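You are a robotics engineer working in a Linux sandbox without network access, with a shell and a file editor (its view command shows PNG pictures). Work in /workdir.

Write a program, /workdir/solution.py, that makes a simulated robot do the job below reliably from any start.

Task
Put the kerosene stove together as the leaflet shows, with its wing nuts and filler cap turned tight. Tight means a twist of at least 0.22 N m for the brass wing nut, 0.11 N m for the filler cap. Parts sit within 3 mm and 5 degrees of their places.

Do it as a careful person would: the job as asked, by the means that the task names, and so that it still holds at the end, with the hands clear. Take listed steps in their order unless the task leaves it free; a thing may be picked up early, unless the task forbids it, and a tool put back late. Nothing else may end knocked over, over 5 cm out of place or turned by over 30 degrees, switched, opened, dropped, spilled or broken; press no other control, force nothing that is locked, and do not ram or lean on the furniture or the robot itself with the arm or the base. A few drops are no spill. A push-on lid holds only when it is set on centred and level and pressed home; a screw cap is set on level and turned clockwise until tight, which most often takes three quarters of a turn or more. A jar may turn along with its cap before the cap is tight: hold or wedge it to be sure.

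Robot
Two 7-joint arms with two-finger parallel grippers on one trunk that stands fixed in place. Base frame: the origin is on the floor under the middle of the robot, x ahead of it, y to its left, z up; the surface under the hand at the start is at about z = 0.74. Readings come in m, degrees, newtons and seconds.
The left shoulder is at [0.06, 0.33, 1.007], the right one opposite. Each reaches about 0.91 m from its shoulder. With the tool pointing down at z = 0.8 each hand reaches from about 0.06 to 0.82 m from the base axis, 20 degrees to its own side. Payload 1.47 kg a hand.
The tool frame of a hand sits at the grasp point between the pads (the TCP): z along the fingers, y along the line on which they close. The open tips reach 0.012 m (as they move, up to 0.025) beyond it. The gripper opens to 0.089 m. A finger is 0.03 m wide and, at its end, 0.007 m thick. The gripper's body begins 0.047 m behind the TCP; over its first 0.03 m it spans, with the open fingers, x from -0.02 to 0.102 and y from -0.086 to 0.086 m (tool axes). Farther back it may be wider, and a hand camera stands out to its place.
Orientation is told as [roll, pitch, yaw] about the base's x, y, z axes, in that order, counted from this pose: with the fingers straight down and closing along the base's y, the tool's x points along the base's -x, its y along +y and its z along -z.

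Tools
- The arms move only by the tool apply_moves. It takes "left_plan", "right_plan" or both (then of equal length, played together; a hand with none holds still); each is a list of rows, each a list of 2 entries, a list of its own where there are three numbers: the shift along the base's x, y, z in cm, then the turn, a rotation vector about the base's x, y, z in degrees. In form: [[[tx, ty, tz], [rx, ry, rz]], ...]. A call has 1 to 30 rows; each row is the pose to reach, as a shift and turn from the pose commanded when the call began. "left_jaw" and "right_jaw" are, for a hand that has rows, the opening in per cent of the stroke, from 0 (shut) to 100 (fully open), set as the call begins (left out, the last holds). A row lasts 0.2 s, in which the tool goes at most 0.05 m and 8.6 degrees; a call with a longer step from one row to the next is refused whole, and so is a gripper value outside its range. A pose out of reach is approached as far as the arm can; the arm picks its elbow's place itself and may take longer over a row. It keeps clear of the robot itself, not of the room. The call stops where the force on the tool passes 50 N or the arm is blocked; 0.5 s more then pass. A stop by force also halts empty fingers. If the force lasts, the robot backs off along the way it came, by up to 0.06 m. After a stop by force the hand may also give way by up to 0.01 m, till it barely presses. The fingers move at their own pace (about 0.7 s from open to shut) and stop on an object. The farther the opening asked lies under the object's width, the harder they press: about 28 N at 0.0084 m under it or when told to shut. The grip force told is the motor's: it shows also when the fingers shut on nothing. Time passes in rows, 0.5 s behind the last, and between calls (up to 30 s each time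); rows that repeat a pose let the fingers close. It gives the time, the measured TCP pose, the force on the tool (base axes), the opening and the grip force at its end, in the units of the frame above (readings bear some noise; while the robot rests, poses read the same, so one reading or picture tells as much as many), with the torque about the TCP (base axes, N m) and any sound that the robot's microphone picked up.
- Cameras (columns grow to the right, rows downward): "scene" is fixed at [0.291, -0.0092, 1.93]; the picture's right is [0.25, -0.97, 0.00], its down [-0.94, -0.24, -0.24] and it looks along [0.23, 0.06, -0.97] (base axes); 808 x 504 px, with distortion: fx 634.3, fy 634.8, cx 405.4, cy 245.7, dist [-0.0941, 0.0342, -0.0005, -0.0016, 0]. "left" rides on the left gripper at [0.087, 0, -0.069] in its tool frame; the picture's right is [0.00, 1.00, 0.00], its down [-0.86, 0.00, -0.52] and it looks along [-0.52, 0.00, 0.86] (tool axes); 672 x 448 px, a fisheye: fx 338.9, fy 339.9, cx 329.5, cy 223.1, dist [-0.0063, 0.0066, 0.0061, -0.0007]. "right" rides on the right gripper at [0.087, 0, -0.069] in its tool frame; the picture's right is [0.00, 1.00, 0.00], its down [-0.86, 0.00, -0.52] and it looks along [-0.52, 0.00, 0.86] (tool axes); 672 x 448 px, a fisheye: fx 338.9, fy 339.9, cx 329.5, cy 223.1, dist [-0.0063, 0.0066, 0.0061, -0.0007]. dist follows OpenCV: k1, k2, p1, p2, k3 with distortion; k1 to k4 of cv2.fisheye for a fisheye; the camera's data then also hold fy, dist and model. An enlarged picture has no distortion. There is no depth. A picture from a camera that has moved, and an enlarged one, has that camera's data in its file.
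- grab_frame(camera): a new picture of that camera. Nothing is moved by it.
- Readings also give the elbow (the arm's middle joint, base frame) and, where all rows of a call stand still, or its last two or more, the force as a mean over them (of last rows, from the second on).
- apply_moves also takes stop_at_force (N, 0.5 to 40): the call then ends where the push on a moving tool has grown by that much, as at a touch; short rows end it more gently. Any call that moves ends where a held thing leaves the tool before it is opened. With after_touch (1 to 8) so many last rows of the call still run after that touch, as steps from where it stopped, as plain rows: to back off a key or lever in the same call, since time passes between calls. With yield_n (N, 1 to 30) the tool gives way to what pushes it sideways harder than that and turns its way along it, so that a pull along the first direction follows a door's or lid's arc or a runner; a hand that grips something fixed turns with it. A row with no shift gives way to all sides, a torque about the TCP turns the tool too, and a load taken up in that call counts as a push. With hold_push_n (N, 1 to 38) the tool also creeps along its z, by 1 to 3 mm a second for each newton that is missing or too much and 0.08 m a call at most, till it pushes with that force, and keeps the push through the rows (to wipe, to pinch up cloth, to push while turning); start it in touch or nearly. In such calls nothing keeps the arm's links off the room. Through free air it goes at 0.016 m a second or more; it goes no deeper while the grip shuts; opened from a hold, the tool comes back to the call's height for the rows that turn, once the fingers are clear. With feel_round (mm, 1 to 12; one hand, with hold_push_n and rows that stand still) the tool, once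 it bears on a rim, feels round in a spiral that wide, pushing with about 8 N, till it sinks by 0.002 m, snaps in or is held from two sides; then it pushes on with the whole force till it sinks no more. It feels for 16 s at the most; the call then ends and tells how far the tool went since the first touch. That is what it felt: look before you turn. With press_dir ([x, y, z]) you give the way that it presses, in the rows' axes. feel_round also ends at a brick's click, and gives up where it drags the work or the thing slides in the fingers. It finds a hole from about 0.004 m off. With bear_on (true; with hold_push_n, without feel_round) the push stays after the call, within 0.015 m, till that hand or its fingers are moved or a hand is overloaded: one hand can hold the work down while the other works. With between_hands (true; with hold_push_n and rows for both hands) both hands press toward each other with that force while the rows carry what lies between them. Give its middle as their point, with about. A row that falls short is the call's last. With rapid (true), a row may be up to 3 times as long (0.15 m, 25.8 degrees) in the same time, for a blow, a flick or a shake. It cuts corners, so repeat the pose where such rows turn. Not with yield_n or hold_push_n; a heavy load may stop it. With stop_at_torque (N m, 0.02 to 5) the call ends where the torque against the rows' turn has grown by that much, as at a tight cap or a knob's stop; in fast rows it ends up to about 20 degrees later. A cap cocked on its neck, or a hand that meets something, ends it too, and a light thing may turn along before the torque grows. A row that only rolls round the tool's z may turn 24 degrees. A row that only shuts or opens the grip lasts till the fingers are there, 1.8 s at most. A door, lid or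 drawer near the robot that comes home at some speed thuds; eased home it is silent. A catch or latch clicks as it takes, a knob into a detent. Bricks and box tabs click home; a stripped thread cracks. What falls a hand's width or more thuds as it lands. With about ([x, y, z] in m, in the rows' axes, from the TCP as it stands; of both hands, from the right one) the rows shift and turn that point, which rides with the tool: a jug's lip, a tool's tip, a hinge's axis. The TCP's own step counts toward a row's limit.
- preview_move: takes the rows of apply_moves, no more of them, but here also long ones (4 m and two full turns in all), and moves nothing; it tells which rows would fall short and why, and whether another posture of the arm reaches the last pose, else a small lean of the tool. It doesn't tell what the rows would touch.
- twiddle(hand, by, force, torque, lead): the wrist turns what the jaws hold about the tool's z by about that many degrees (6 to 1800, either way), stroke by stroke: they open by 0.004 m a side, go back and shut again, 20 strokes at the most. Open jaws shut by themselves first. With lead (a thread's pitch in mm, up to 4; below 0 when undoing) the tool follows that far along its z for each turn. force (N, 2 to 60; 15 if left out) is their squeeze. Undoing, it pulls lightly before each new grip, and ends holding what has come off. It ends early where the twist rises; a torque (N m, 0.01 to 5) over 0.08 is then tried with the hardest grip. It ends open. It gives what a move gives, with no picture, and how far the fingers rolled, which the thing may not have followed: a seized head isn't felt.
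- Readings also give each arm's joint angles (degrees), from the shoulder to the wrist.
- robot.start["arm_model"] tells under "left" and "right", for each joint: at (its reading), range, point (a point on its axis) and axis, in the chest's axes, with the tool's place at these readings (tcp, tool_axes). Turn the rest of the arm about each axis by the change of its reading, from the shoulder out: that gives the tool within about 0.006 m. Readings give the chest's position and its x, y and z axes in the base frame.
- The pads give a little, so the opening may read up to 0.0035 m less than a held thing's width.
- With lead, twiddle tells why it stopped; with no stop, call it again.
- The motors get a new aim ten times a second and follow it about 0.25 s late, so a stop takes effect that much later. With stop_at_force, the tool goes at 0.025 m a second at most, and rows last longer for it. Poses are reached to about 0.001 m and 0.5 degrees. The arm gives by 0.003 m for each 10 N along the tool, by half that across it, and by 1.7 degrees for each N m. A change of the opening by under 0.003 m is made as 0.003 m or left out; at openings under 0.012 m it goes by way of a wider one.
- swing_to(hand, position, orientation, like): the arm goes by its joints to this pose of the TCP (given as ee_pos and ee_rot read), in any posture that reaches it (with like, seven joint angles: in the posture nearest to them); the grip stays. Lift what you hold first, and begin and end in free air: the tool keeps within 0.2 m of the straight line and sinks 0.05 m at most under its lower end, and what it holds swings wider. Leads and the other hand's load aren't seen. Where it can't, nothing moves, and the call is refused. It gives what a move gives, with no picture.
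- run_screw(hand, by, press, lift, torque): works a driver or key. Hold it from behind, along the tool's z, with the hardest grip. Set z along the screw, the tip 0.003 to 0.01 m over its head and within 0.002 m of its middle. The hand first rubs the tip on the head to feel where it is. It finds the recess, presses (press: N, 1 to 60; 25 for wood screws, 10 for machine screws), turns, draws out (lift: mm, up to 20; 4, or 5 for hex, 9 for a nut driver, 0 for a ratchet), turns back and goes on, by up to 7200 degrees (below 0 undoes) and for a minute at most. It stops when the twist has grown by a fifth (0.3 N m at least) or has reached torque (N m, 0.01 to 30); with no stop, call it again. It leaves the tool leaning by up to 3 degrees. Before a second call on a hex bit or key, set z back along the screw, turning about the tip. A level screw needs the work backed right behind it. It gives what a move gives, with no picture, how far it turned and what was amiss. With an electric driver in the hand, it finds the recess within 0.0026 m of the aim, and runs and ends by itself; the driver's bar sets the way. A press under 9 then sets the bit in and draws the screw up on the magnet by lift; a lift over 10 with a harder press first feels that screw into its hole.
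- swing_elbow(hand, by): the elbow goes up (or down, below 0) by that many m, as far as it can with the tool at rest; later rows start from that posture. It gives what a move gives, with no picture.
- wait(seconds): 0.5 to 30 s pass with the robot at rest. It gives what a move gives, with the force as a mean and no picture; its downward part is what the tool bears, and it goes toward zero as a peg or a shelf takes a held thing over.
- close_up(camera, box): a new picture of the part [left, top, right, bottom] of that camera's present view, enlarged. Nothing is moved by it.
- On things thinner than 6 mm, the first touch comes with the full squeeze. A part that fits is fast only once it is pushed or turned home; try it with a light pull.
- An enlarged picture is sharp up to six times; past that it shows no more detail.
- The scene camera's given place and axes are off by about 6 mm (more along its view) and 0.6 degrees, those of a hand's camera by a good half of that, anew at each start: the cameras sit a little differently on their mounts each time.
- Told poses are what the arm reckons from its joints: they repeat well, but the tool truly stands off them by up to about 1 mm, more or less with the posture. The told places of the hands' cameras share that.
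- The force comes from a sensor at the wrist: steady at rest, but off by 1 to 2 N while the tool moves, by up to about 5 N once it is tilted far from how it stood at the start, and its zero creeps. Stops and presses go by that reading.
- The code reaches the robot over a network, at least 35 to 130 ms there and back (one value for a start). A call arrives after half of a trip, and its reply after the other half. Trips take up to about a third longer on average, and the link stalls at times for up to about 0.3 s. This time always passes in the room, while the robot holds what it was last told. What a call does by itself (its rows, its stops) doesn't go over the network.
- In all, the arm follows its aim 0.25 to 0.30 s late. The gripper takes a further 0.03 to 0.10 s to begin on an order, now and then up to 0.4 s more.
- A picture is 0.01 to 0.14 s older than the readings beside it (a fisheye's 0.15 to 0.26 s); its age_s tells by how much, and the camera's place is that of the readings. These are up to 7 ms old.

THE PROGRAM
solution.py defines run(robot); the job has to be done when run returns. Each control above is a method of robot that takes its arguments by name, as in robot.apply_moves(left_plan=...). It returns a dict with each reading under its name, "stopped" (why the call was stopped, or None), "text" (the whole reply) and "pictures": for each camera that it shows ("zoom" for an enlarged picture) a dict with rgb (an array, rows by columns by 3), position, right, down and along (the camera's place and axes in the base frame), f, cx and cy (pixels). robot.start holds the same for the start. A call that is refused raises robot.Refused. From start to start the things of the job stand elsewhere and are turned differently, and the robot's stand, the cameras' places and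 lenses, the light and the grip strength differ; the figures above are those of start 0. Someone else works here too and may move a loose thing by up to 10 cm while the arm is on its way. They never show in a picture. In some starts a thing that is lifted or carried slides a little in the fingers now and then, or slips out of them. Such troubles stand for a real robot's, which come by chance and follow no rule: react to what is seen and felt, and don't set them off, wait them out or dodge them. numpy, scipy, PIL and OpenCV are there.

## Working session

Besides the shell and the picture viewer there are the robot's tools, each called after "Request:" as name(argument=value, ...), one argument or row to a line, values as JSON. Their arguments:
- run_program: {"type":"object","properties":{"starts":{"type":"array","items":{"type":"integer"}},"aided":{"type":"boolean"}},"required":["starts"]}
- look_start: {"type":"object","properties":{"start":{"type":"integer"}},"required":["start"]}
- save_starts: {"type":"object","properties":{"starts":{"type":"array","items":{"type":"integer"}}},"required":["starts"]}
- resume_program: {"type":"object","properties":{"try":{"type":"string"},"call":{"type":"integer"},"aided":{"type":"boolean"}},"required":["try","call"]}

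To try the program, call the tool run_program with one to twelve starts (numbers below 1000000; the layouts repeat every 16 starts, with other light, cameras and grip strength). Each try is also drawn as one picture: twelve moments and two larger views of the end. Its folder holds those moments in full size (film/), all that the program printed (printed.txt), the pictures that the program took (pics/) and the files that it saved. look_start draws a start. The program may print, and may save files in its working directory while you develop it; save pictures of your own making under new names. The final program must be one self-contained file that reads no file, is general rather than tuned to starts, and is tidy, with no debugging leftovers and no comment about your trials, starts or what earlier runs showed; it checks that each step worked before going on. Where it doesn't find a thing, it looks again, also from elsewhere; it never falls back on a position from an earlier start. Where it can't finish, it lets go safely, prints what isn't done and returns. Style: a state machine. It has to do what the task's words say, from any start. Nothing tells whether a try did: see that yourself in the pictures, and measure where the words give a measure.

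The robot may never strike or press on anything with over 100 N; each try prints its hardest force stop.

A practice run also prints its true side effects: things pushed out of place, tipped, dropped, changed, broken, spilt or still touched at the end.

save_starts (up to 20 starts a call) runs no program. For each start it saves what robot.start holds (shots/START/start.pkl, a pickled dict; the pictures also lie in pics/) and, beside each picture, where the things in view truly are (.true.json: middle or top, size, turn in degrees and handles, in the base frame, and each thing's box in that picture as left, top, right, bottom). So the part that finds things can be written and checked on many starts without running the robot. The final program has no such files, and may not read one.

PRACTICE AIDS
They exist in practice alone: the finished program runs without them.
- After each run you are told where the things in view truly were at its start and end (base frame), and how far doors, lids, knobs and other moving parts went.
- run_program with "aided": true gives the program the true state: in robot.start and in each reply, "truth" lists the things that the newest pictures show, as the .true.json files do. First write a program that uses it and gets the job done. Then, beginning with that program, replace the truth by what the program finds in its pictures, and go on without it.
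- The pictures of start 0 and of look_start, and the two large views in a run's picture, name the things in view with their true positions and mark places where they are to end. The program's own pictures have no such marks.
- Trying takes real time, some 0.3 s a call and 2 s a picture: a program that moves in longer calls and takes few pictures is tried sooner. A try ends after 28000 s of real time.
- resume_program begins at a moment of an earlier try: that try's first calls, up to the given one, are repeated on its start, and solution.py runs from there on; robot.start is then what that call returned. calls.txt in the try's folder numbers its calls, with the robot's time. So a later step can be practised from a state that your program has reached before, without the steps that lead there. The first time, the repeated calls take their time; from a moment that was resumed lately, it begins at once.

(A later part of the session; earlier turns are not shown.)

```bash
cd /workdir && cp -r src bak/src_ctx11 && wc -l src/* dev/hooks.py && cat dev/build.sh && cat dev/hooks.py && cat src/a_geometry.py src/b_parts.py
```

```text
   337 src/a_geometry.py
   315 src/b_parts.py
   421 src/c_vision.py
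   223 src/d_arm.py
   160 src/e_bench.py
   308 src/f_planner.py
   557 src/g_task.py
    88 dev/hooks.py
  2409 total
#!/bin/bash
# build.sh extra.py : library + experiment
cd /workdir
cat src/[a-y]_*.py > dev/lib.py
cat dev/lib.py "$@" > solution.py


# ---- development hooks
import pickle as _pk, time as _time, sys as _sys, os as _os, builtins as _bi, traceback as _tb
np.set_printoptions(precision=4,suppress=True,linewidth=170)
_log=open('log.txt','w',buffering=1); _n=[0]; _t0=_time.time(); _B=[None]
def log(*a): _bi.print(*a,file=_log)
def print(*a):
    log('>>',*a)
    if not a[0].startswith('Done'): _bi.print(f'#{_n[0]}',*a)
def mm(p): return (np.asarray(p)*1000).round(1)
_call=Link.call
def _f(v,d=1,k=1): return ','.join(f'{x*k:.{d}f}' for x in v)
def _logged(self,control,**k):
    r=_call(self,control,**k); _n[0]+=1
    if control in('grab_frame','close_up'): return r
    side='left' if 'left_plan' in k or k.get('hand')=='left' else 'right' if 'right_plan' in k or k.get('hand')=='right' else getattr(self,'side','left'); self.side=side
    g=lambda n:r.get(f'{side}_{n}')
    opts=' '.join(f"{a.split('_')[-1]}={b:.3g}" if isinstance(b,float) else f"{a.split('_')[-1]}={b}" for a,b in k.items() if 'plan' not in a and a not in('like','position','orientation','hand'))
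    st=(r['stopped'] or ''); st=st.split('): ')[-1][:26] if st else ''
    log(f"#{_n[0]} t{r['time']:.0f} {side[0]}{len(k.get(side+'_plan',[])) or control} {opts} P{_f(g('ee_pos'),1,1000)} R{_f(g('ee_rot'))} F{_f(g('ft_force'))} T{_f(g('wrist_torque'),2)} w{g('width')*1000:.1f}/{g('grip_force'):.0f} {st}",*[f'SOUND {v}' for a,v in r.items() if 'sound' in a],'| q',_f(g('joint angles'),0))
    return r
Link.call=_logged
def overlay(name,v,things,others=(),scale=1):
    im=cv2.resize(v.rgb,None,fx=scale,fy=scale,interpolation=cv2.INTER_CUBIC)
    for t in things:
        e=v.visible_edges(t,[o for o in others if o is not t])
        for u in v.project(carry(t.pose,e[:,:3])): cv2.circle(im,tuple((((u+0.5)*scale-0.5)*16).round().astype(int).tolist()),12,(0,255,255),-1,cv2.LINE_AA,4)
    cv2.imwrite(f'o{_n[0]:04d}_{name.replace(" ","_")}.jpg',im[...,::-1])
class _P(_pk.Pickler):
    def persistent_id(s,o):
        if isinstance(o,type) and globals().get(o.__name__) is o and o.__module__==Link.__module__: return ('c',o.__name__)
        if isinstance(o,Shape):
            for k,v in SHAPES.items():
                if v is o: return ('s',k)
        if isinstance(o,Seat) and o in LEAFLET+[ON_THE_TABLE]: return ('l',(LEAFLET+[ON_THE_TABLE]).index(o))
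        if o is s.robot: return ('r',0)
        if isinstance(o,np.ndarray) and o.size>50000: return ('n',0)
class _U(_pk.Unpickler):
    def persistent_load(s,p): return globals()[p[1]] if p[0]=='c' else SHAPES[p[1]] if p[0]=='s' else (LEAFLET+[ON_THE_TABLE])[p[1]] if p[0]=='l' else None if p[0]=='n' else s.robot
def save(b,name):
    with open(f'{name}.pkl','wb') as f:
        p=_P(f); p.robot=b.link.robot; p.dump((b,_n[0]))
def restore(path,robot):
    u=_U(open('/workdir/runs/'+path+'.pkl','rb')); u.robot=robot
    b,_n[0]=u.load(); b.link.readings.update(robot.start); _B[0]=b
    for a in b.arms:
        if length(a.aim[:3,3]-a.pose[:3,3])>0.003: log('REPLAY DIVERGED',desc(a.aim),desc(a.pose)); a.aim=a.pose
    return b
def desc(p): return f"[{_f(p[:3,3],1,1000)} | {_f(Rotation.from_matrix(p[:3,:3]).as_euler('xyz',degrees=True))}]"
Match.__repr__=lambda m:f'M({m.share:.2f},{m.count})'
def shot(a,name,half=0.045,z=0.02):
    v=a.look(carry(a.pose,np.array([[0,-half,z],[0,half,z]]))); cv2.imwrite(f's{_n[0]:04d}_{name}.jpg',v.rgb[...,::-1]); return v
def _state(name):
    f=getattr(Builder,name)
    def g(self):
        _B[0]=self; c=_time.process_time()
        if name=='plan': save(self,f'p{_n[0]:04d}')
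        log('==',name,self.seats[0].kind if self.seats else '',f'real {_time.time()-_t0:.0f}')
        r=f(self); e=self.errand
        if name=='plan' and r is State.FETCH: log('  errand',e.thing.kind,e.arm.side,'seat' if e.seat is not ON_THE_TABLE else 'RELAY '+desc(e.goal),f'{e.effort:.1f}',_f(tool_angles(e.thing.pose@e.grip.pose),0),'->',_f(tool_angles(self.target@e.grip.pose),0),f'cpu {_time.process_time()-c:.0f}')
        return r
    setattr(Builder,name,g)
for _s in State:
    if _s is not State.END: _state(_s.value)
_depth=[0]; _solve=solve; _x=[None]
def solve(*a):
    r=_solve(*a); _x[0]=r[0]; return r
def _traced(name):
    f=globals()[name]
    def g(thing,*a,**k):
        _depth[0]+=1
        try: r=f(thing,*a,**k)
        finally: _depth[0]-=1
        if not _depth[0]:
            who=_sys._getframe(1).f_code.co_name
            if who=='locate': who=_sys._getframe(2).f_code.co_name
            if name=='search': log('  search',who,thing,a[0].slant,[(round(s,2),desc(t.pose)) for s,t in r])
            elif name=='fit_mount': log('  mount',desc(r[0]),desc(r[1]),r[2])
            elif name=='wicks_in': log('  wicks',[_f(w.position[:2],0,1000) for w in r])
            else:
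                views=a[1] if name=='best_fit' else [a[1]] if name=='search_stove' else a[0]; d=step_between(thing.pose,r[0]); R=np.eye(3)
                if who=='look_at_load': R=views[0].hand.pose[:3,:3]
                log(f'  {name} {who} {thing.kind} {r[1]} d{_f(d[0]@R,1,1000)} r{_f(d[1]@R)} s{_x[0][6]*100:.1f}')
                if who!='review' or r[1].share<SEEN: overlay(f'{who}_{thing.kind}',views[0],[thing.at(r[0])],[o for o in _B[0].bench.things if o is not thing and not(thing.kind==o.kind and thing.kind in('tank','rack','plate')) and not(thing.shape is not SHAPES[thing.kind] and o in _B[0].bench.holders)])
        return r
    globals()[name]=g
for _s in ('fit','best_fit','fit_on_table','find_near','find_lie','search_stove','search','fit_mount','wicks_in'): _traced(_s)
"""Puts the kerosene stove together with a two-armed robot.

The hand cameras find every part by its colour and then fit its edges to a model of it. A small planner
chooses hand, grip and path. A state machine works through the leaflet and checks each step before the next.
Lengths are in metres (in the shape tables in millimetres), angles in degrees, poses are 4 x 4 matrices.
"""
import copy
import functools
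import itertools
import math
from dataclasses import dataclass, replace
from enum import Enum

import cv2
import numpy as np
from scipy.spatial.transform import Rotation

MM = 0.001
TABLE = 0.74


class Trouble(Exception):
    """A step did not work out; the text says why."""


# ---------------------------------------------------------------------------------------------- geometry

def frame(position=(0, 0, 0), roll=0.0, pitch=0.0, yaw=0.0):
    """The pose, or the stack of poses, at a position and turned about the base's x, y and z in that order."""
    angles = np.stack(np.broadcast_arrays(roll, pitch, yaw), -1)
    shape = np.broadcast_shapes(angles.shape, np.shape(position))[:-1]
    pose = np.zeros(shape + (4, 4))
    turns = Rotation.from_euler("xyz", angles.reshape(-1, 3), degrees=True).as_matrix()
    pose[..., :3, :3] = turns.reshape(angles.shape + (3,))
    pose[..., :3, 3] = position
    pose[..., 3, 3] = 1
    return pose


def twist(vector):
    """The pose that shifts by vector[:3] and turns by the rotation vector vector[3:]."""
    pose = np.eye(4)
    pose[:3, :3] = cv2.Rodrigues(np.radians(np.asarray(vector[3:], float)))[0]
    pose[:3, 3] = vector[:3]
    return pose


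def shifted(pose, x=0.0, y=0.0, z=0.0):
    """The pose moved along the base's axes."""
    return frame((x, y, z)) @ pose


def carry(pose, points):
    return points @ np.swapaxes(pose[..., :3, :3], -1, -2) + pose[..., None, :3, 3]


def step_between(start, end):
    """The shift and the rotation vector, in the base's axes, that lead from one pose to another."""
    turn = Rotation.from_matrix(end[..., :3, :3] @ np.swapaxes(start[..., :3, :3], -1, -2))
    return end[..., :3, 3] - start[..., :3, 3], turn.as_rotvec(degrees=True)


def length(vectors):
    return np.linalg.norm(vectors, axis=-1)


def unit(vectors):
    return vectors / np.maximum(length(vectors), 1e-12)[..., None]


def dot(a, b):
    return (a * b).sum(-1)


def wrap(angle, period=360.0):
    return (angle + period / 2) % period - period / 2


def bearing(vector):
    return np.degrees(np.arctan2(vector[..., 1], vector[..., 0]))


def polar(radius, angle):
    return radius * math.cos(math.radians(angle)), radius * math.sin(math.radians(angle))


def around(point, half):
    """The corners of a level square about the point."""
    return point[:2] - half, point[:2] + half


def lean(pose):
    """The angle between a pose's z axis and the base's."""
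    return np.degrees(np.arccos(np.clip(pose[..., 2, 2], -1, 1)))


def tilt(pose):
    """The angle between a tool's fingers and straight down."""
    return 180 - lean(pose)


inverse = np.linalg.inv
FINGERS_DOWN = frame(pitch=180)


def tool_pose(position, roll=0.0, pitch=0.0, yaw=0.0):
    return frame(position, roll, pitch, yaw) @ FINGERS_DOWN


def tool_angles(pose):
    return Rotation.from_matrix((pose @ FINGERS_DOWN)[..., :3, :3]).as_euler("xyz", degrees=True)


def span(low, high, step):
    return np.linspace(low, high, max(2, math.ceil(abs(high - low) / step) + 1))


class Tube:
    """An upright hollow or solid cylinder."""

    def __init__(self, outer, inner, low, high, at=(0, 0)):
        self.outer, self.inner, self.low, self.high = np.array([outer, inner, low, high]) * MM
        self.at = np.array(at) * MM

    def distance(self, points):
        radius = np.hypot(points[..., 0] - self.at[0], points[..., 1] - self.at[1])
        across = np.maximum(radius - self.outer, self.inner - radius) if self.inner else radius - self.outer
        along = np.maximum(points[..., 2] - self.high, self.low - points[..., 2])
        return np.hypot(np.maximum(across, 0), np.maximum(along, 0)) + np.minimum(np.maximum(across, along), 0)

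    def hides(self, points, rays, reach):
        """Whether the rays that leave the points meet the tube within their reach."""
        flat, way = points[:, :2] - self.at, rays[:, :2]
        square = np.maximum(dot(way, way), 1e-12)
        nearest = -dot(flat, way) / square
        miss = dot(flat, flat) - nearest ** 2 * square
        outer = np.sqrt(np.maximum((self.outer - 0.3 * MM) ** 2 - miss, 0) / square)
        inner = np.sqrt(np.maximum((self.inner + 0.3 * MM) ** 2 - miss, 0) / square) * (self.inner > 0)
        rise = np.where(np.abs(rays[:, 2]) < 1e-9, 1e-9, rays[:, 2])
        levels = (np.array([[self.low + 0.2 * MM], [self.high - 0.2 * MM]]) - points[:, 2]) / rise
        first, last = np.maximum(levels.min(0), MM), np.minimum(levels.max(0), reach)
        return ((np.minimum(last, nearest - inner) > np.maximum(first, nearest - outer))
                | (np.minimum(last, nearest + outer) > np.maximum(first, nearest + inner)))

    def skin(self, step):
        rings = [(self.outer, z) for z in span(self.low, self.high, step)]
        rings += [(r, z) for r in span(self.inner, self.outer, step)[:-1] for z in (self.low, self.high)]
        return np.array([(*(self.at + polar(r, angle)), z) for r, z in rings
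                         for angle in np.linspace(0, 360, int(6.3 * r / step) + 6, endpoint=False)])


class Box:
    """A box given by its extents, turned about z."""

    def __init__(self, xs, ys, zs, yaw=0):
        extents = np.sort(np.array([xs, ys, zs]) * MM)
        self.half = (extents[:, 1] - extents[:, 0]) / 2
        self.pose = frame(yaw=yaw) @ frame(extents.mean(1))

    def local(self, points):
        return (points - self.pose[:3, 3]) @ self.pose[:3, :3]

    def distance(self, points):
        beyond = np.abs(self.local(points)) - self.half
        return length(np.maximum(beyond, 0)) + np.minimum(beyond.max(-1), 0)

    def hides(self, points, rays, reach):
        start, way = self.local(points), rays @ self.pose[:3, :3]
        way = np.where(np.abs(way) < 1e-9, 1e-9, way)
        walls = np.stack([(sign * (self.half - 0.3 * MM) - start) / way for sign in (-1, 1)])
        return np.minimum(walls.max(0).min(1), reach) > np.maximum(walls.min(0).max(1), MM)

    def skin(self, step):
        grid = np.array(list(itertools.product(*(span(-half, half, step) for half in self.half))))
        return carry(self.pose, grid[(np.abs(grid) > self.half - 1e-9).any(1)])


def circle(radius, z, at=(0, 0)):
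    """An edge, as sample points with their tangents."""
    angles = np.linspace(0, 2 * np.pi, int(24 + 1.1 * radius), endpoint=False)
    cos, sin = np.cos(angles), np.sin(angles)
    points = np.stack([at[0] + radius * cos, at[1] + radius * sin, z + 0 * cos], 1) * MM
    return np.hstack([points, np.stack([-sin, cos, 0 * cos], 1)])


def polyline(*corners, yaw=0, step=3.0):
    """An edge, as sample points with their tangents."""
    corners = carry(frame(yaw=yaw), np.array(corners, float))
    return np.array([np.r_[(a + (b - a) * share) * MM, unit(b - a)] for a, b in zip(corners, corners[1:])
                     for count in [math.ceil(length(b - a) / step)] for share in (np.arange(count) + 0.5) / count])


class Flank:
    """The side of a cylinder or cone, whose outline depends on where it is seen from."""

    def __init__(self, radii, heights, at=(0, 0)):
        shares = np.linspace(0, 1, 4 + int(abs(heights[1] - heights[0]) / 4))[:, None]
        self.radii = (radii[0] + (radii[1] - radii[0]) * shares) * MM
        self.heights = (heights[0] + (heights[1] - heights[0]) * shares) * MM
        self.slope = (radii[1] - radii[0]) / (heights[1] - heights[0])
        self.at = np.array(at) * MM

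    def outline(self, eye):
        offset = eye[:2] - self.at
        cosine = (self.radii[0, 0] + self.slope * (eye[2] - self.heights[0, 0])) / max(length(offset), 1e-9)
        if abs(cosine) > 0.9:
            return np.zeros((0, 6))
        edges = []
        for side in (-1, 1):
            out = np.array(polar(1, bearing(offset) + side * math.degrees(math.acos(cosine))))
            tangent = np.tile(unit(np.r_[self.slope * out, 1]), (len(self.radii), 1))
            edges.append(np.hstack([self.at + self.radii * out, self.heights, tangent]))
        return np.vstack(edges)


class Shoulder:
    """The round corner between two flanks, given by three points of the profile; it shows where it is the outline."""

    def __init__(self, *profile):
        self.slopes = np.diff(profile, axis=0)
        self.edge = circle(*profile[1])

    def outline(self, eye):
        sight = eye - self.edge[:, :3]
        outward = dot(unit(self.edge[:, :2]), sight[:, :2])
        below, above = (outward * rise - sight[:, 2] * run for run, rise in self.slopes)
        return self.edge[below * above < 0]


def lathe(*profile):
    """The flanks and shoulders of a round part, from its profile as pairs of radius and height."""
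    flanks = [Flank((a[0], b[0]), (a[1] + 1, b[1] - 1)) for a, b in zip(profile, profile[1:]) if b[1] - a[1] > 5]
< truncated lines 336-439 >
...           blocked[near] = blocker.hides(points[near], rays[near], reach[near])
    return blocked


# ------------------------------------------------------------------------------------------------- parts

WICK_TUBES = [polar(34, angle) for angle in range(0, 360, 60)]
POSTS = [polar(96, angle) for angle in (90, 210, 330)]
NECK = polar(93, -90)
GAUGE_TUBE = polar(94.5, 30)
RACK_HOLES = [(x, 0, 8) for x in range(-90, 71, 32)]
BARS = range(0, 360, 72)


def sleeve(outer, height):
    return Shape([Tube(outer, outer - 3, 0, height)],
                 [circle(outer, height), circle(outer - 3, height), circle(outer, 0)],
                 [Flank((outer, outer), (4, height - 4))])


def wing(yaw):
    profile = [(6.5, 9.3), (7.5, 15), (10, 17.5), (13, 18), (16, 16.5), (17, 13), (15, 8.5), (7.5, 3)]
    return [polyline(*[(x, y, z) for x, z in profile], yaw=yaw, step=1.5) for y in (-1.7, 1.7)]


SHAPES = {
    "tank": Shape(
        [Tube(114, 0, 0, 60), Tube(36, 0, 60, 91), Tube(64, 41, 91, 98.2), Tube(53.9, 48.8, 98, 106.2),
         Tube(27, 0, 91, 98.2), Tube(19, 0, 98, 110.2), Tube(10.4, 8.7, 60, 76.2, NECK),
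         Tube(6.6, 4.4, 60, 84.2, GAUGE_TUBE)]
        + [Tube(7.3, 5.3, 60, 101.2, at) for at in WICK_TUBES]
        + [tube for at in POSTS for tube in (Tube(7, 0, 60, 190, at), Tube(3, 0, 190, 211, at))],
        [circle(19, 110.2), circle(22.05, 98.2), circle(27, 98.2), circle(41, 98.2), circle(48.8, 106.2),
         circle(53.9, 106.2), circle(64, 98.2)]
        + [circle(radius, 101.2, at) for at in WICK_TUBES for radius in (5.3, 7.3)]
        + [circle(radius, 76.2, NECK) for radius in (8.7, 10.4)]
        + [circle(radius, 84.2, GAUGE_TUBE) for radius in (4.4, 6.6)]
        + [edge for at in POSTS for edge in (circle(7, 190, at), circle(2.2, 211, at))],
        [flank for at in POSTS for flank in (Flank((7, 7), (110, 186), at), Flank((3, 3), (193, 209), at))],
        period=360),
    "rack": Shape(
        [Box((-120, 120), (-25, 25), (0, 32))],
        [polyline((-120, -25, z), (120, -25, z), (120, 25, z), (-120, 25, z), (-120, -25, z)) for z in (0, 32)],
        period=180),
    "wick": Shape([Tube(3.9, 0, 2, 58.5), Tube(3, 0, 0, 60)], [circle(4, 51.3)],
                  lathe((0, 0), (3, 0), (4, 2.2), (4, 51.3)) + lathe((3.85, 51.3), (3.85, 59.15), (0, 60))),
    "dipstick": Shape(
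        [Tube(3, 0, 2.7, 33.5), Tube(1.5, 0, 0, 2.7), Tube(7.4, 0, 36.5, 48.2), Tube(5, 0, 33.5, 51)], [circle(5, 51)],
        lathe((0, 0), (1.5, 0), (3, 2.7), (3, 33.5)) + lathe((0, 33.5), (5.5, 33.5), (7.5, 36.5), (7.5, 48.2), (5, 51)),
        step=4 * MM, heart=42.25 * MM),
    "cap": Shape([Tube(15.4, 11.5, 0, 16.5), Tube(14.7, 0, 14, 17)], [circle(11.5, 0), circle(15.45, 0), circle(14.75, 17)],
                 lathe((15.45, 0), (15.45, 16.3), (14.75, 17))),
    "narrow sleeve": sleeve(26, 68),
    "wide sleeve": sleeve(46, 78),
    "chimney": sleeve(60, 84),
    "spreader": Shape([Tube(22, 0, 0, 6), Tube(28, 0, 6, 9), Tube(7.5, 0, 9, 28)],
                      [circle(28, 9), circle(28, 6)], [Flank((7.5, 7.5), (16, 25))]),
    "plate": Shape(
        [Tube(120.5, 62.2, 0, 2.5), Tube(120.5, 117.5, 0, 12)],
        [circle(120.5, 12), circle(117.5, 12), circle(120.5, 0), circle(62.2, 2.5)]
        + [circle(4, 2.5, at) for at in POSTS], period=120),
    "nut": Shape(
        [Tube(7, 3.15, 0, 9), Box((6, 17), (-1.7, 1.7), (7, 17)), Box((6, 17), (-1.7, 1.7), (7, 17), 180)],
        [circle(7.5, 0), circle(6.8, 9.3), circle(3.35, 9.3), *wing(0), *wing(180)],
        lathe((7.5, 0), (6.8, 9.3)), period=180, step=4 * MM),
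    "pan ring": Shape(
        [Tube(60, 54, 0, 6), Tube(72, 54, 6, 10)]
        + [box for yaw in BARS for box in (Box((34, 101), (-3, 3), (29, 41), yaw),
                                           Box((56, 70), (-3, 3), (10, 29), yaw))],
        [circle(72, 10), circle(54, 10)]
        + [polyline((36, y, z), (99, y, z), yaw=yaw, step=5) for yaw in BARS for y in (-3, 3) for z in (29, 41)],
        period=72),
}


def fingertip(opening):
    """How far the fingertips reach beyond the TCP; the fingers swing on links."""
    return math.sqrt(0.055 ** 2 - (0.035465 - (0.089 - opening) / 2) ** 2) - 0.030039


def hand_shape(opening):
    """The hand with its camera, in the tool frame."""
    return hand_with_gap(round(2 * opening / MM) / 2)


@functools.cache
def hand_with_gap(gap):
    half, tip = gap / 2, fingertip(gap * MM) / MM
    fingers = [box for side in (-1, 1) for box in (
        Box((-15, 15), (side * half, side * (half + 7)), (tip - 42, tip)),
        Box((-11, 11), (side * (half + 7), side * (half + 13.5)), (tip - 42, tip - 9)),
        Box((-15, 15), (side * (half - 10), side * (half + 19)), (tip - 58, tip - 38)),
        Box((-8, 8), (side * half, side * min(half + 50, 87)), (-95, tip - 52)))]
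    body = [Box((-28, 32), (-51, 51), (-150, -45)), Box((-58, -28), (-20, 20), (-120, -80)),
            Box((92, 112), (-18, 18), (-102, -62)), Box((70, 92), (-18, 18), (-102, -74)),
            Box((30, 80), (-5, 5), (-135, -100)), Tube(48, 0, -290, -150)]
    shape = Shape(fingers + body, step=22 * MM)
    front = np.vstack([box.skin(9 * MM) for box in fingers[2::4] + fingers[3::4] + body[:4]])
    skin = np.vstack([shape.skin[shape.skin[:, 2] < -0.1], front[front[:, 2] > -0.1]]
                     + [box.skin(6 * MM) for box in fingers[0::4] + fingers[1::4]])
    shape.skin = skin[np.min([solid.distance(skin) for solid in shape.solids], 0) > -MM]
    shape.solids = fingers + body[:1]
    return shape


LOOSE = 4.5 * MM


@dataclass
class Grip:
    """A way to hold a part: the tool's pose in the part's frame and the part's width there, give or take tolerance.

    The hand comes down from lift above, with the jaws at opening, goes the last bit, thrust, along its fingers,
    and feels up to sink farther for the table. It carries the part at a share of its usual pace, or draws it along
    the table, and opens by play to let go.
    """
    pose: np.ndarray
    width: float
    opening: float
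    cost: float = 0.0
    lift: float = 0.095
    thrust: float = 0.0
    sink: float = 0.0
    tolerance: float = LOOSE
    pace: float = 1.0
    draws: bool = False
    play: float = 8 * MM

    @property
    def release(self):
        return max(self.width + self.play, 13 * MM)

    def turned(self, yaw):
        return replace(self, pose=frame(yaw=yaw) @ self.pose)


def pinches(point, depth, width, opening, pitches=(0, 10, -10, 20, -20, 30, -30), base=np.eye(4), cost=0.0, **manner):
    """Grips on a point, closing along y, with the lowest corner of the fingertips depth under it (all in mm)."""
    grips = []
    for pitch, yaw in itertools.product(pitches, (0, 180)):
        cos, sin = polar(1, abs(pitch))
        inward = min(15, depth / max(2 * sin, 1e-9))
        upward = (depth - inward * sin) / cos
        pad = np.array([np.sign(pitch) * (inward - 15), 0, fingertip(width * MM) / MM - upward])
        pose = base @ tool_pose(np.array(point) * MM, 0, pitch, yaw) @ frame(-pad * MM)
        grips.append(Grip(pose, width * MM, opening * MM, cost + abs(pitch) / 7, **manner))
    return grips


def resting(kind, slant):
    """The pose of a part that touches the table, relative to its spot, when its top leans by slant toward x."""
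    pose = frame(pitch=slant) @ frame(yaw=90 * (kind == "nut" and slant > 0)) @ frame(-SHAPES[kind].heart)
    return shifted(pose, z=-carry(pose, SHAPES[kind].skin)[:, 2].min())


ANY_TURN = range(0, 360, 15)


@dataclass
class Lie:
    """A way for a part to rest, and the grips for it, each also after the turns about the part's axis.

    A fallen part is righted: let go on the table at that slant, it tips on to its foot, or to its side first.
    Where the fingers reach under the part, they have to let go at drop (in mm) over its seat.
    """
    slant: float
    grips: list = ()
    turns: range = (0,)
    righted: float = None
    drop: float = None
    on_table: bool = True


def by_ends(kind, slant, level, depth, cost=0):
    """Grips on both ends of a lying part, at a level over the table; they serve to move it, not to right it."""
    pose = resting(kind, slant)
    xs = carry(pose, SHAPES[kind].skin)[:, 0]
    middle, width = frame(((xs.min() + xs.max()) / 2, 0, 0), yaw=90), np.ptp(xs) / MM
    return pinches((0, 0, level), depth, width, min(width + 16, 89), base=inverse(pose) @ middle, cost=cost)


def lying(kind, slant, height, depth, width, **manner):
    """The lie of a small part on its side, to be pinched at a height on its axis."""
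    pose = resting(kind, slant)
    point = carry(pose, np.array([[0, 0, height * MM]]))[0] / MM
    grips = pinches(point, depth, width, width + 13, (35, 45, 25, 55, 0, 15, -15, -30, -45), inverse(pose),
                    sink=2 * MM * (point[2] - depth < 1))
    return Lie(slant, grips + by_ends(kind, slant, point[2], depth, cost=8), **manner)


def toppled(kind, grips):
    """The lie of a sleeve on its side, to be righted by the grips at its rim."""
    return Lie(90, grips + by_ends(kind, 90, 2 * SHAPES[kind].radius / MM - 6, 10), (0, 180), righted=10)


STEEP = (-40, -30, -50, 40, 30, 50)
LIES = {
    "tank": [Lie(0)],
    "rack": [Lie(0)],
    "wick": [Lie(0, pinches((0, 0, 56), 10, 8, 22, (0, 10, -10, 20, -20)), ANY_TURN[:12], on_table=False),
             lying("wick", 90, 52, 3.4, 8, drop=26)],
    "dipstick": [lying("dipstick", 83.5, 42.25, 6.7, 15)],
    "cap": [Lie(0, pinches((0, 0, 11), 7, 30.4, 44, (0,)) + pinches((0, 0, 11), 9, 30.4, 44, (20, -20, 40, -40), cost=3),
                ANY_TURN[:12]),
            lying("cap", 90, 8.5, 9, 30.4, righted=20),
            lying("cap", 180, 8.5, 7, 30.4, righted=100, turns=ANY_TURN)],
    "narrow sleeve": [Lie(0, pinches((0, 0, 58), 12, 52, 70), ANY_TURN[:12]),
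                      toppled("narrow sleeve", pinches((0, 0, 52), 18, 52, 70, STEEP))],
    "spreader": [Lie(0, pinches((0, 0, 22), 9, 15, 34), ANY_TURN[:12]), lying("spreader", 137, 7.5, 10, 56, righted=50)],
    "wide sleeve": [Lie(0, pinches((0, 43.2, 73), 5, 5.7, 22), ANY_TURN),
                    toppled("wide sleeve", pinches((0, 43.8, 74), 7, 4.5, 20, STEEP, thrust=0.03))],
    "chimney": [Lie(0, pinches((0, 57.5, 79), 5, 5, 22), ANY_TURN),
                toppled("chimney", pinches((0, 58, 80), 8, 4.5, 20, STEEP, thrust=0.03))],
    "plate": [Lie(0, pinches((0, 0, 1), 1, 57.65, 65, (0,), frame((0, -90 * MM, 0.7 * MM), roll=-1.2), sink=5 * MM,
                             tolerance=0.25 * MM, pace=0.5), range(0, 360, 20)),
              Lie(7.7, pinches((0, 0, 1), 1, 58.6, 80, (0,), frame((0, -93.5 * MM, -4.5 * MM), roll=-17), pace=0.7,
                               play=14 * MM), range(0, 360, 20), drop=9.5, on_table=False)],
    "nut": [Lie(0, pinches((0, 0, 5), 3, 14.5, 26) + pinches((0, 0, 13), 8, 34, 44, base=frame(yaw=90), cost=1.5)),
            lying("nut", 94, 13, 5.8, 34, righted=20), lying("nut", 120, 13, 3.4, 34, righted=33)],
    "pan ring": [Lie(0, pinches((53, 0, 36), 9, 6, 22, (0,)) + pinches((53, 0, 36), 11, 6, 22, (10, -10, 20, -20), cost=3),
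                     BARS)],
}
LIES["dipstick"][0].grips += pinches((-11, 0, 7.5), 6.3, 15, 27, (0,), inverse(resting("dipstick", 83.5)), cost=2)
RACK_GRIPS = [grip for x in (0, -32, 32) for grip in pinches((x, 0, 24), 12, 50, 64, cost=abs(x) / 32, draws=True)]
RIM_GRIPS = [grip for aside in (0, 15, -15, 30, -30)
             for grip in pinches((0, 119, 8), 4, 5, 18, (0,), frame(yaw=aside - 90), abs(aside) / 8, draws=True)]
HANDLES = {NECK: (70, 6, 21, (0, 15, -15)), GAUGE_TUBE: (76, 10, 13, (0, 15, -15)),
           **{spot: (130, 20, 14, (50, -45)) for spot in POSTS}}


def lie_of(thing):
    return min(LIES[thing.kind], key=lambda lie: abs(lie.slant - lean(thing.pose)))


def laid_down(thing):
    """The pose, relative to its spot, in which a thing comes to rest when it is let go on the table."""
    slants = [lie.slant for lie in LIES[thing.kind] if lie.on_table]
    return resting(thing.kind, min(slants, key=lambda slant: abs(slant - lean(thing.pose))))


def propped(pose, side, slope):
    """The plate's pose with its edge raised on one side, given as a bearing in its own frame."""
    pivot = frame(yaw=side) @ frame((-SHAPES["plate"].radius, 0, 0))
    return pose @ pivot @ frame(pitch=-slope) @ inverse(pivot)


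@functools.cache
def handle_grips(spot):
    """The grips on one of the tank's upright stubs that the hand can come down to without meeting the tank."""
    height, depth, width, pitches = HANDLES[spot]
    tank, ways = Thing("tank", SHAPES["tank"], np.eye(4)), frame(np.outer(span(0, 0.13, 0.015), (0, 0, 1)))
    return [grip for base in frame(np.r_[spot, 0] * MM, yaw=np.arange(0, 180, 20))
            for grip in pinches((0, 0, height), depth, width, width + 20, pitches, base, lift=0.13, draws=True)
            if tank.distance(carry(ways @ grip.pose, hand_shape(grip.opening).skin)).min() > MM]


@dataclass
class Thread:
    """How a part is screwed down, with lengths in mm.

    When set on, it stands slack above its home. The fingertips work at tips above its foot, and the jaws change
    between shut and wide. A winged part is driven by its wings, which lie loosely between the jaws.
    """
    pitch: float
    slack: float
    tips: float
    shut: float
    wide: float
    torque: float
    winged: bool


CAP_THREAD = Thread(2.0, 4.5, 4.0, 0, 42, 0.2, False)
NUT_THREAD = Thread(1.0, 6.5, 10.5, 8, 40, 0.34, True)


@dataclass(eq=False)
class Seat:
    """Where a part belongs on the tank, with heights in mm.

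    Its foot is home at level. Counted from there, it is brought at hover, meets its guide at entry, is surely in
    the guide below inside, and is let go at drop or, without one, where it bears.
    """
    kind: str
    spot: tuple
    level: float
    hover: float
    entry: float
    inside: float
    drop: float = None
    yaws: range = ANY_TURN
    thread: Thread = None
    guide: str = "tank"

    @property
    def rest(self):
        """How far over its home the part is when the hand lets go."""
        return (self.thread.slack if self.thread else self.drop or 0) * MM

    def pose(self, yaw=0):
        return frame(np.array([*self.spot, self.level]) * MM, yaw=yaw)


MIDDLE = (0, 0)
LEAFLET = [
    *(Seat("wick", spot, 60, 62, 41, 30, drop=9) for spot in WICK_TUBES),
    Seat("dipstick", GAUGE_TUBE, 60, 45, 24, 14, drop=3),
    Seat("cap", NECK, 62, 40, 14, 8, thread=CAP_THREAD),
    Seat("narrow sleeve", MIDDLE, 98.2, 40, 14, 3),
    Seat("spreader", MIDDLE, 160.2, 35, 6, 3),
    Seat("wide sleeve", MIDDLE, 98.2, 105, 71, 6.5, drop=5),
    Seat("chimney", MIDDLE, 98.2, 105, 78, 7, drop=6.5),
    Seat("plate", MIDDLE, 190, 42, 21, 3, yaws=range(0, 360, 120)),
    *(Seat("nut", spot, 192.5, 40, 18.5, 14, thread=NUT_THREAD) for spot in POSTS),
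    Seat("pan ring", MIDDLE, 186.5, 50, 6, 3, yaws=range(-90, 270, 72), guide="plate"),
]
ON_THE_TABLE = Seat("any", MIDDLE, 0, 95, 0, 6)
```

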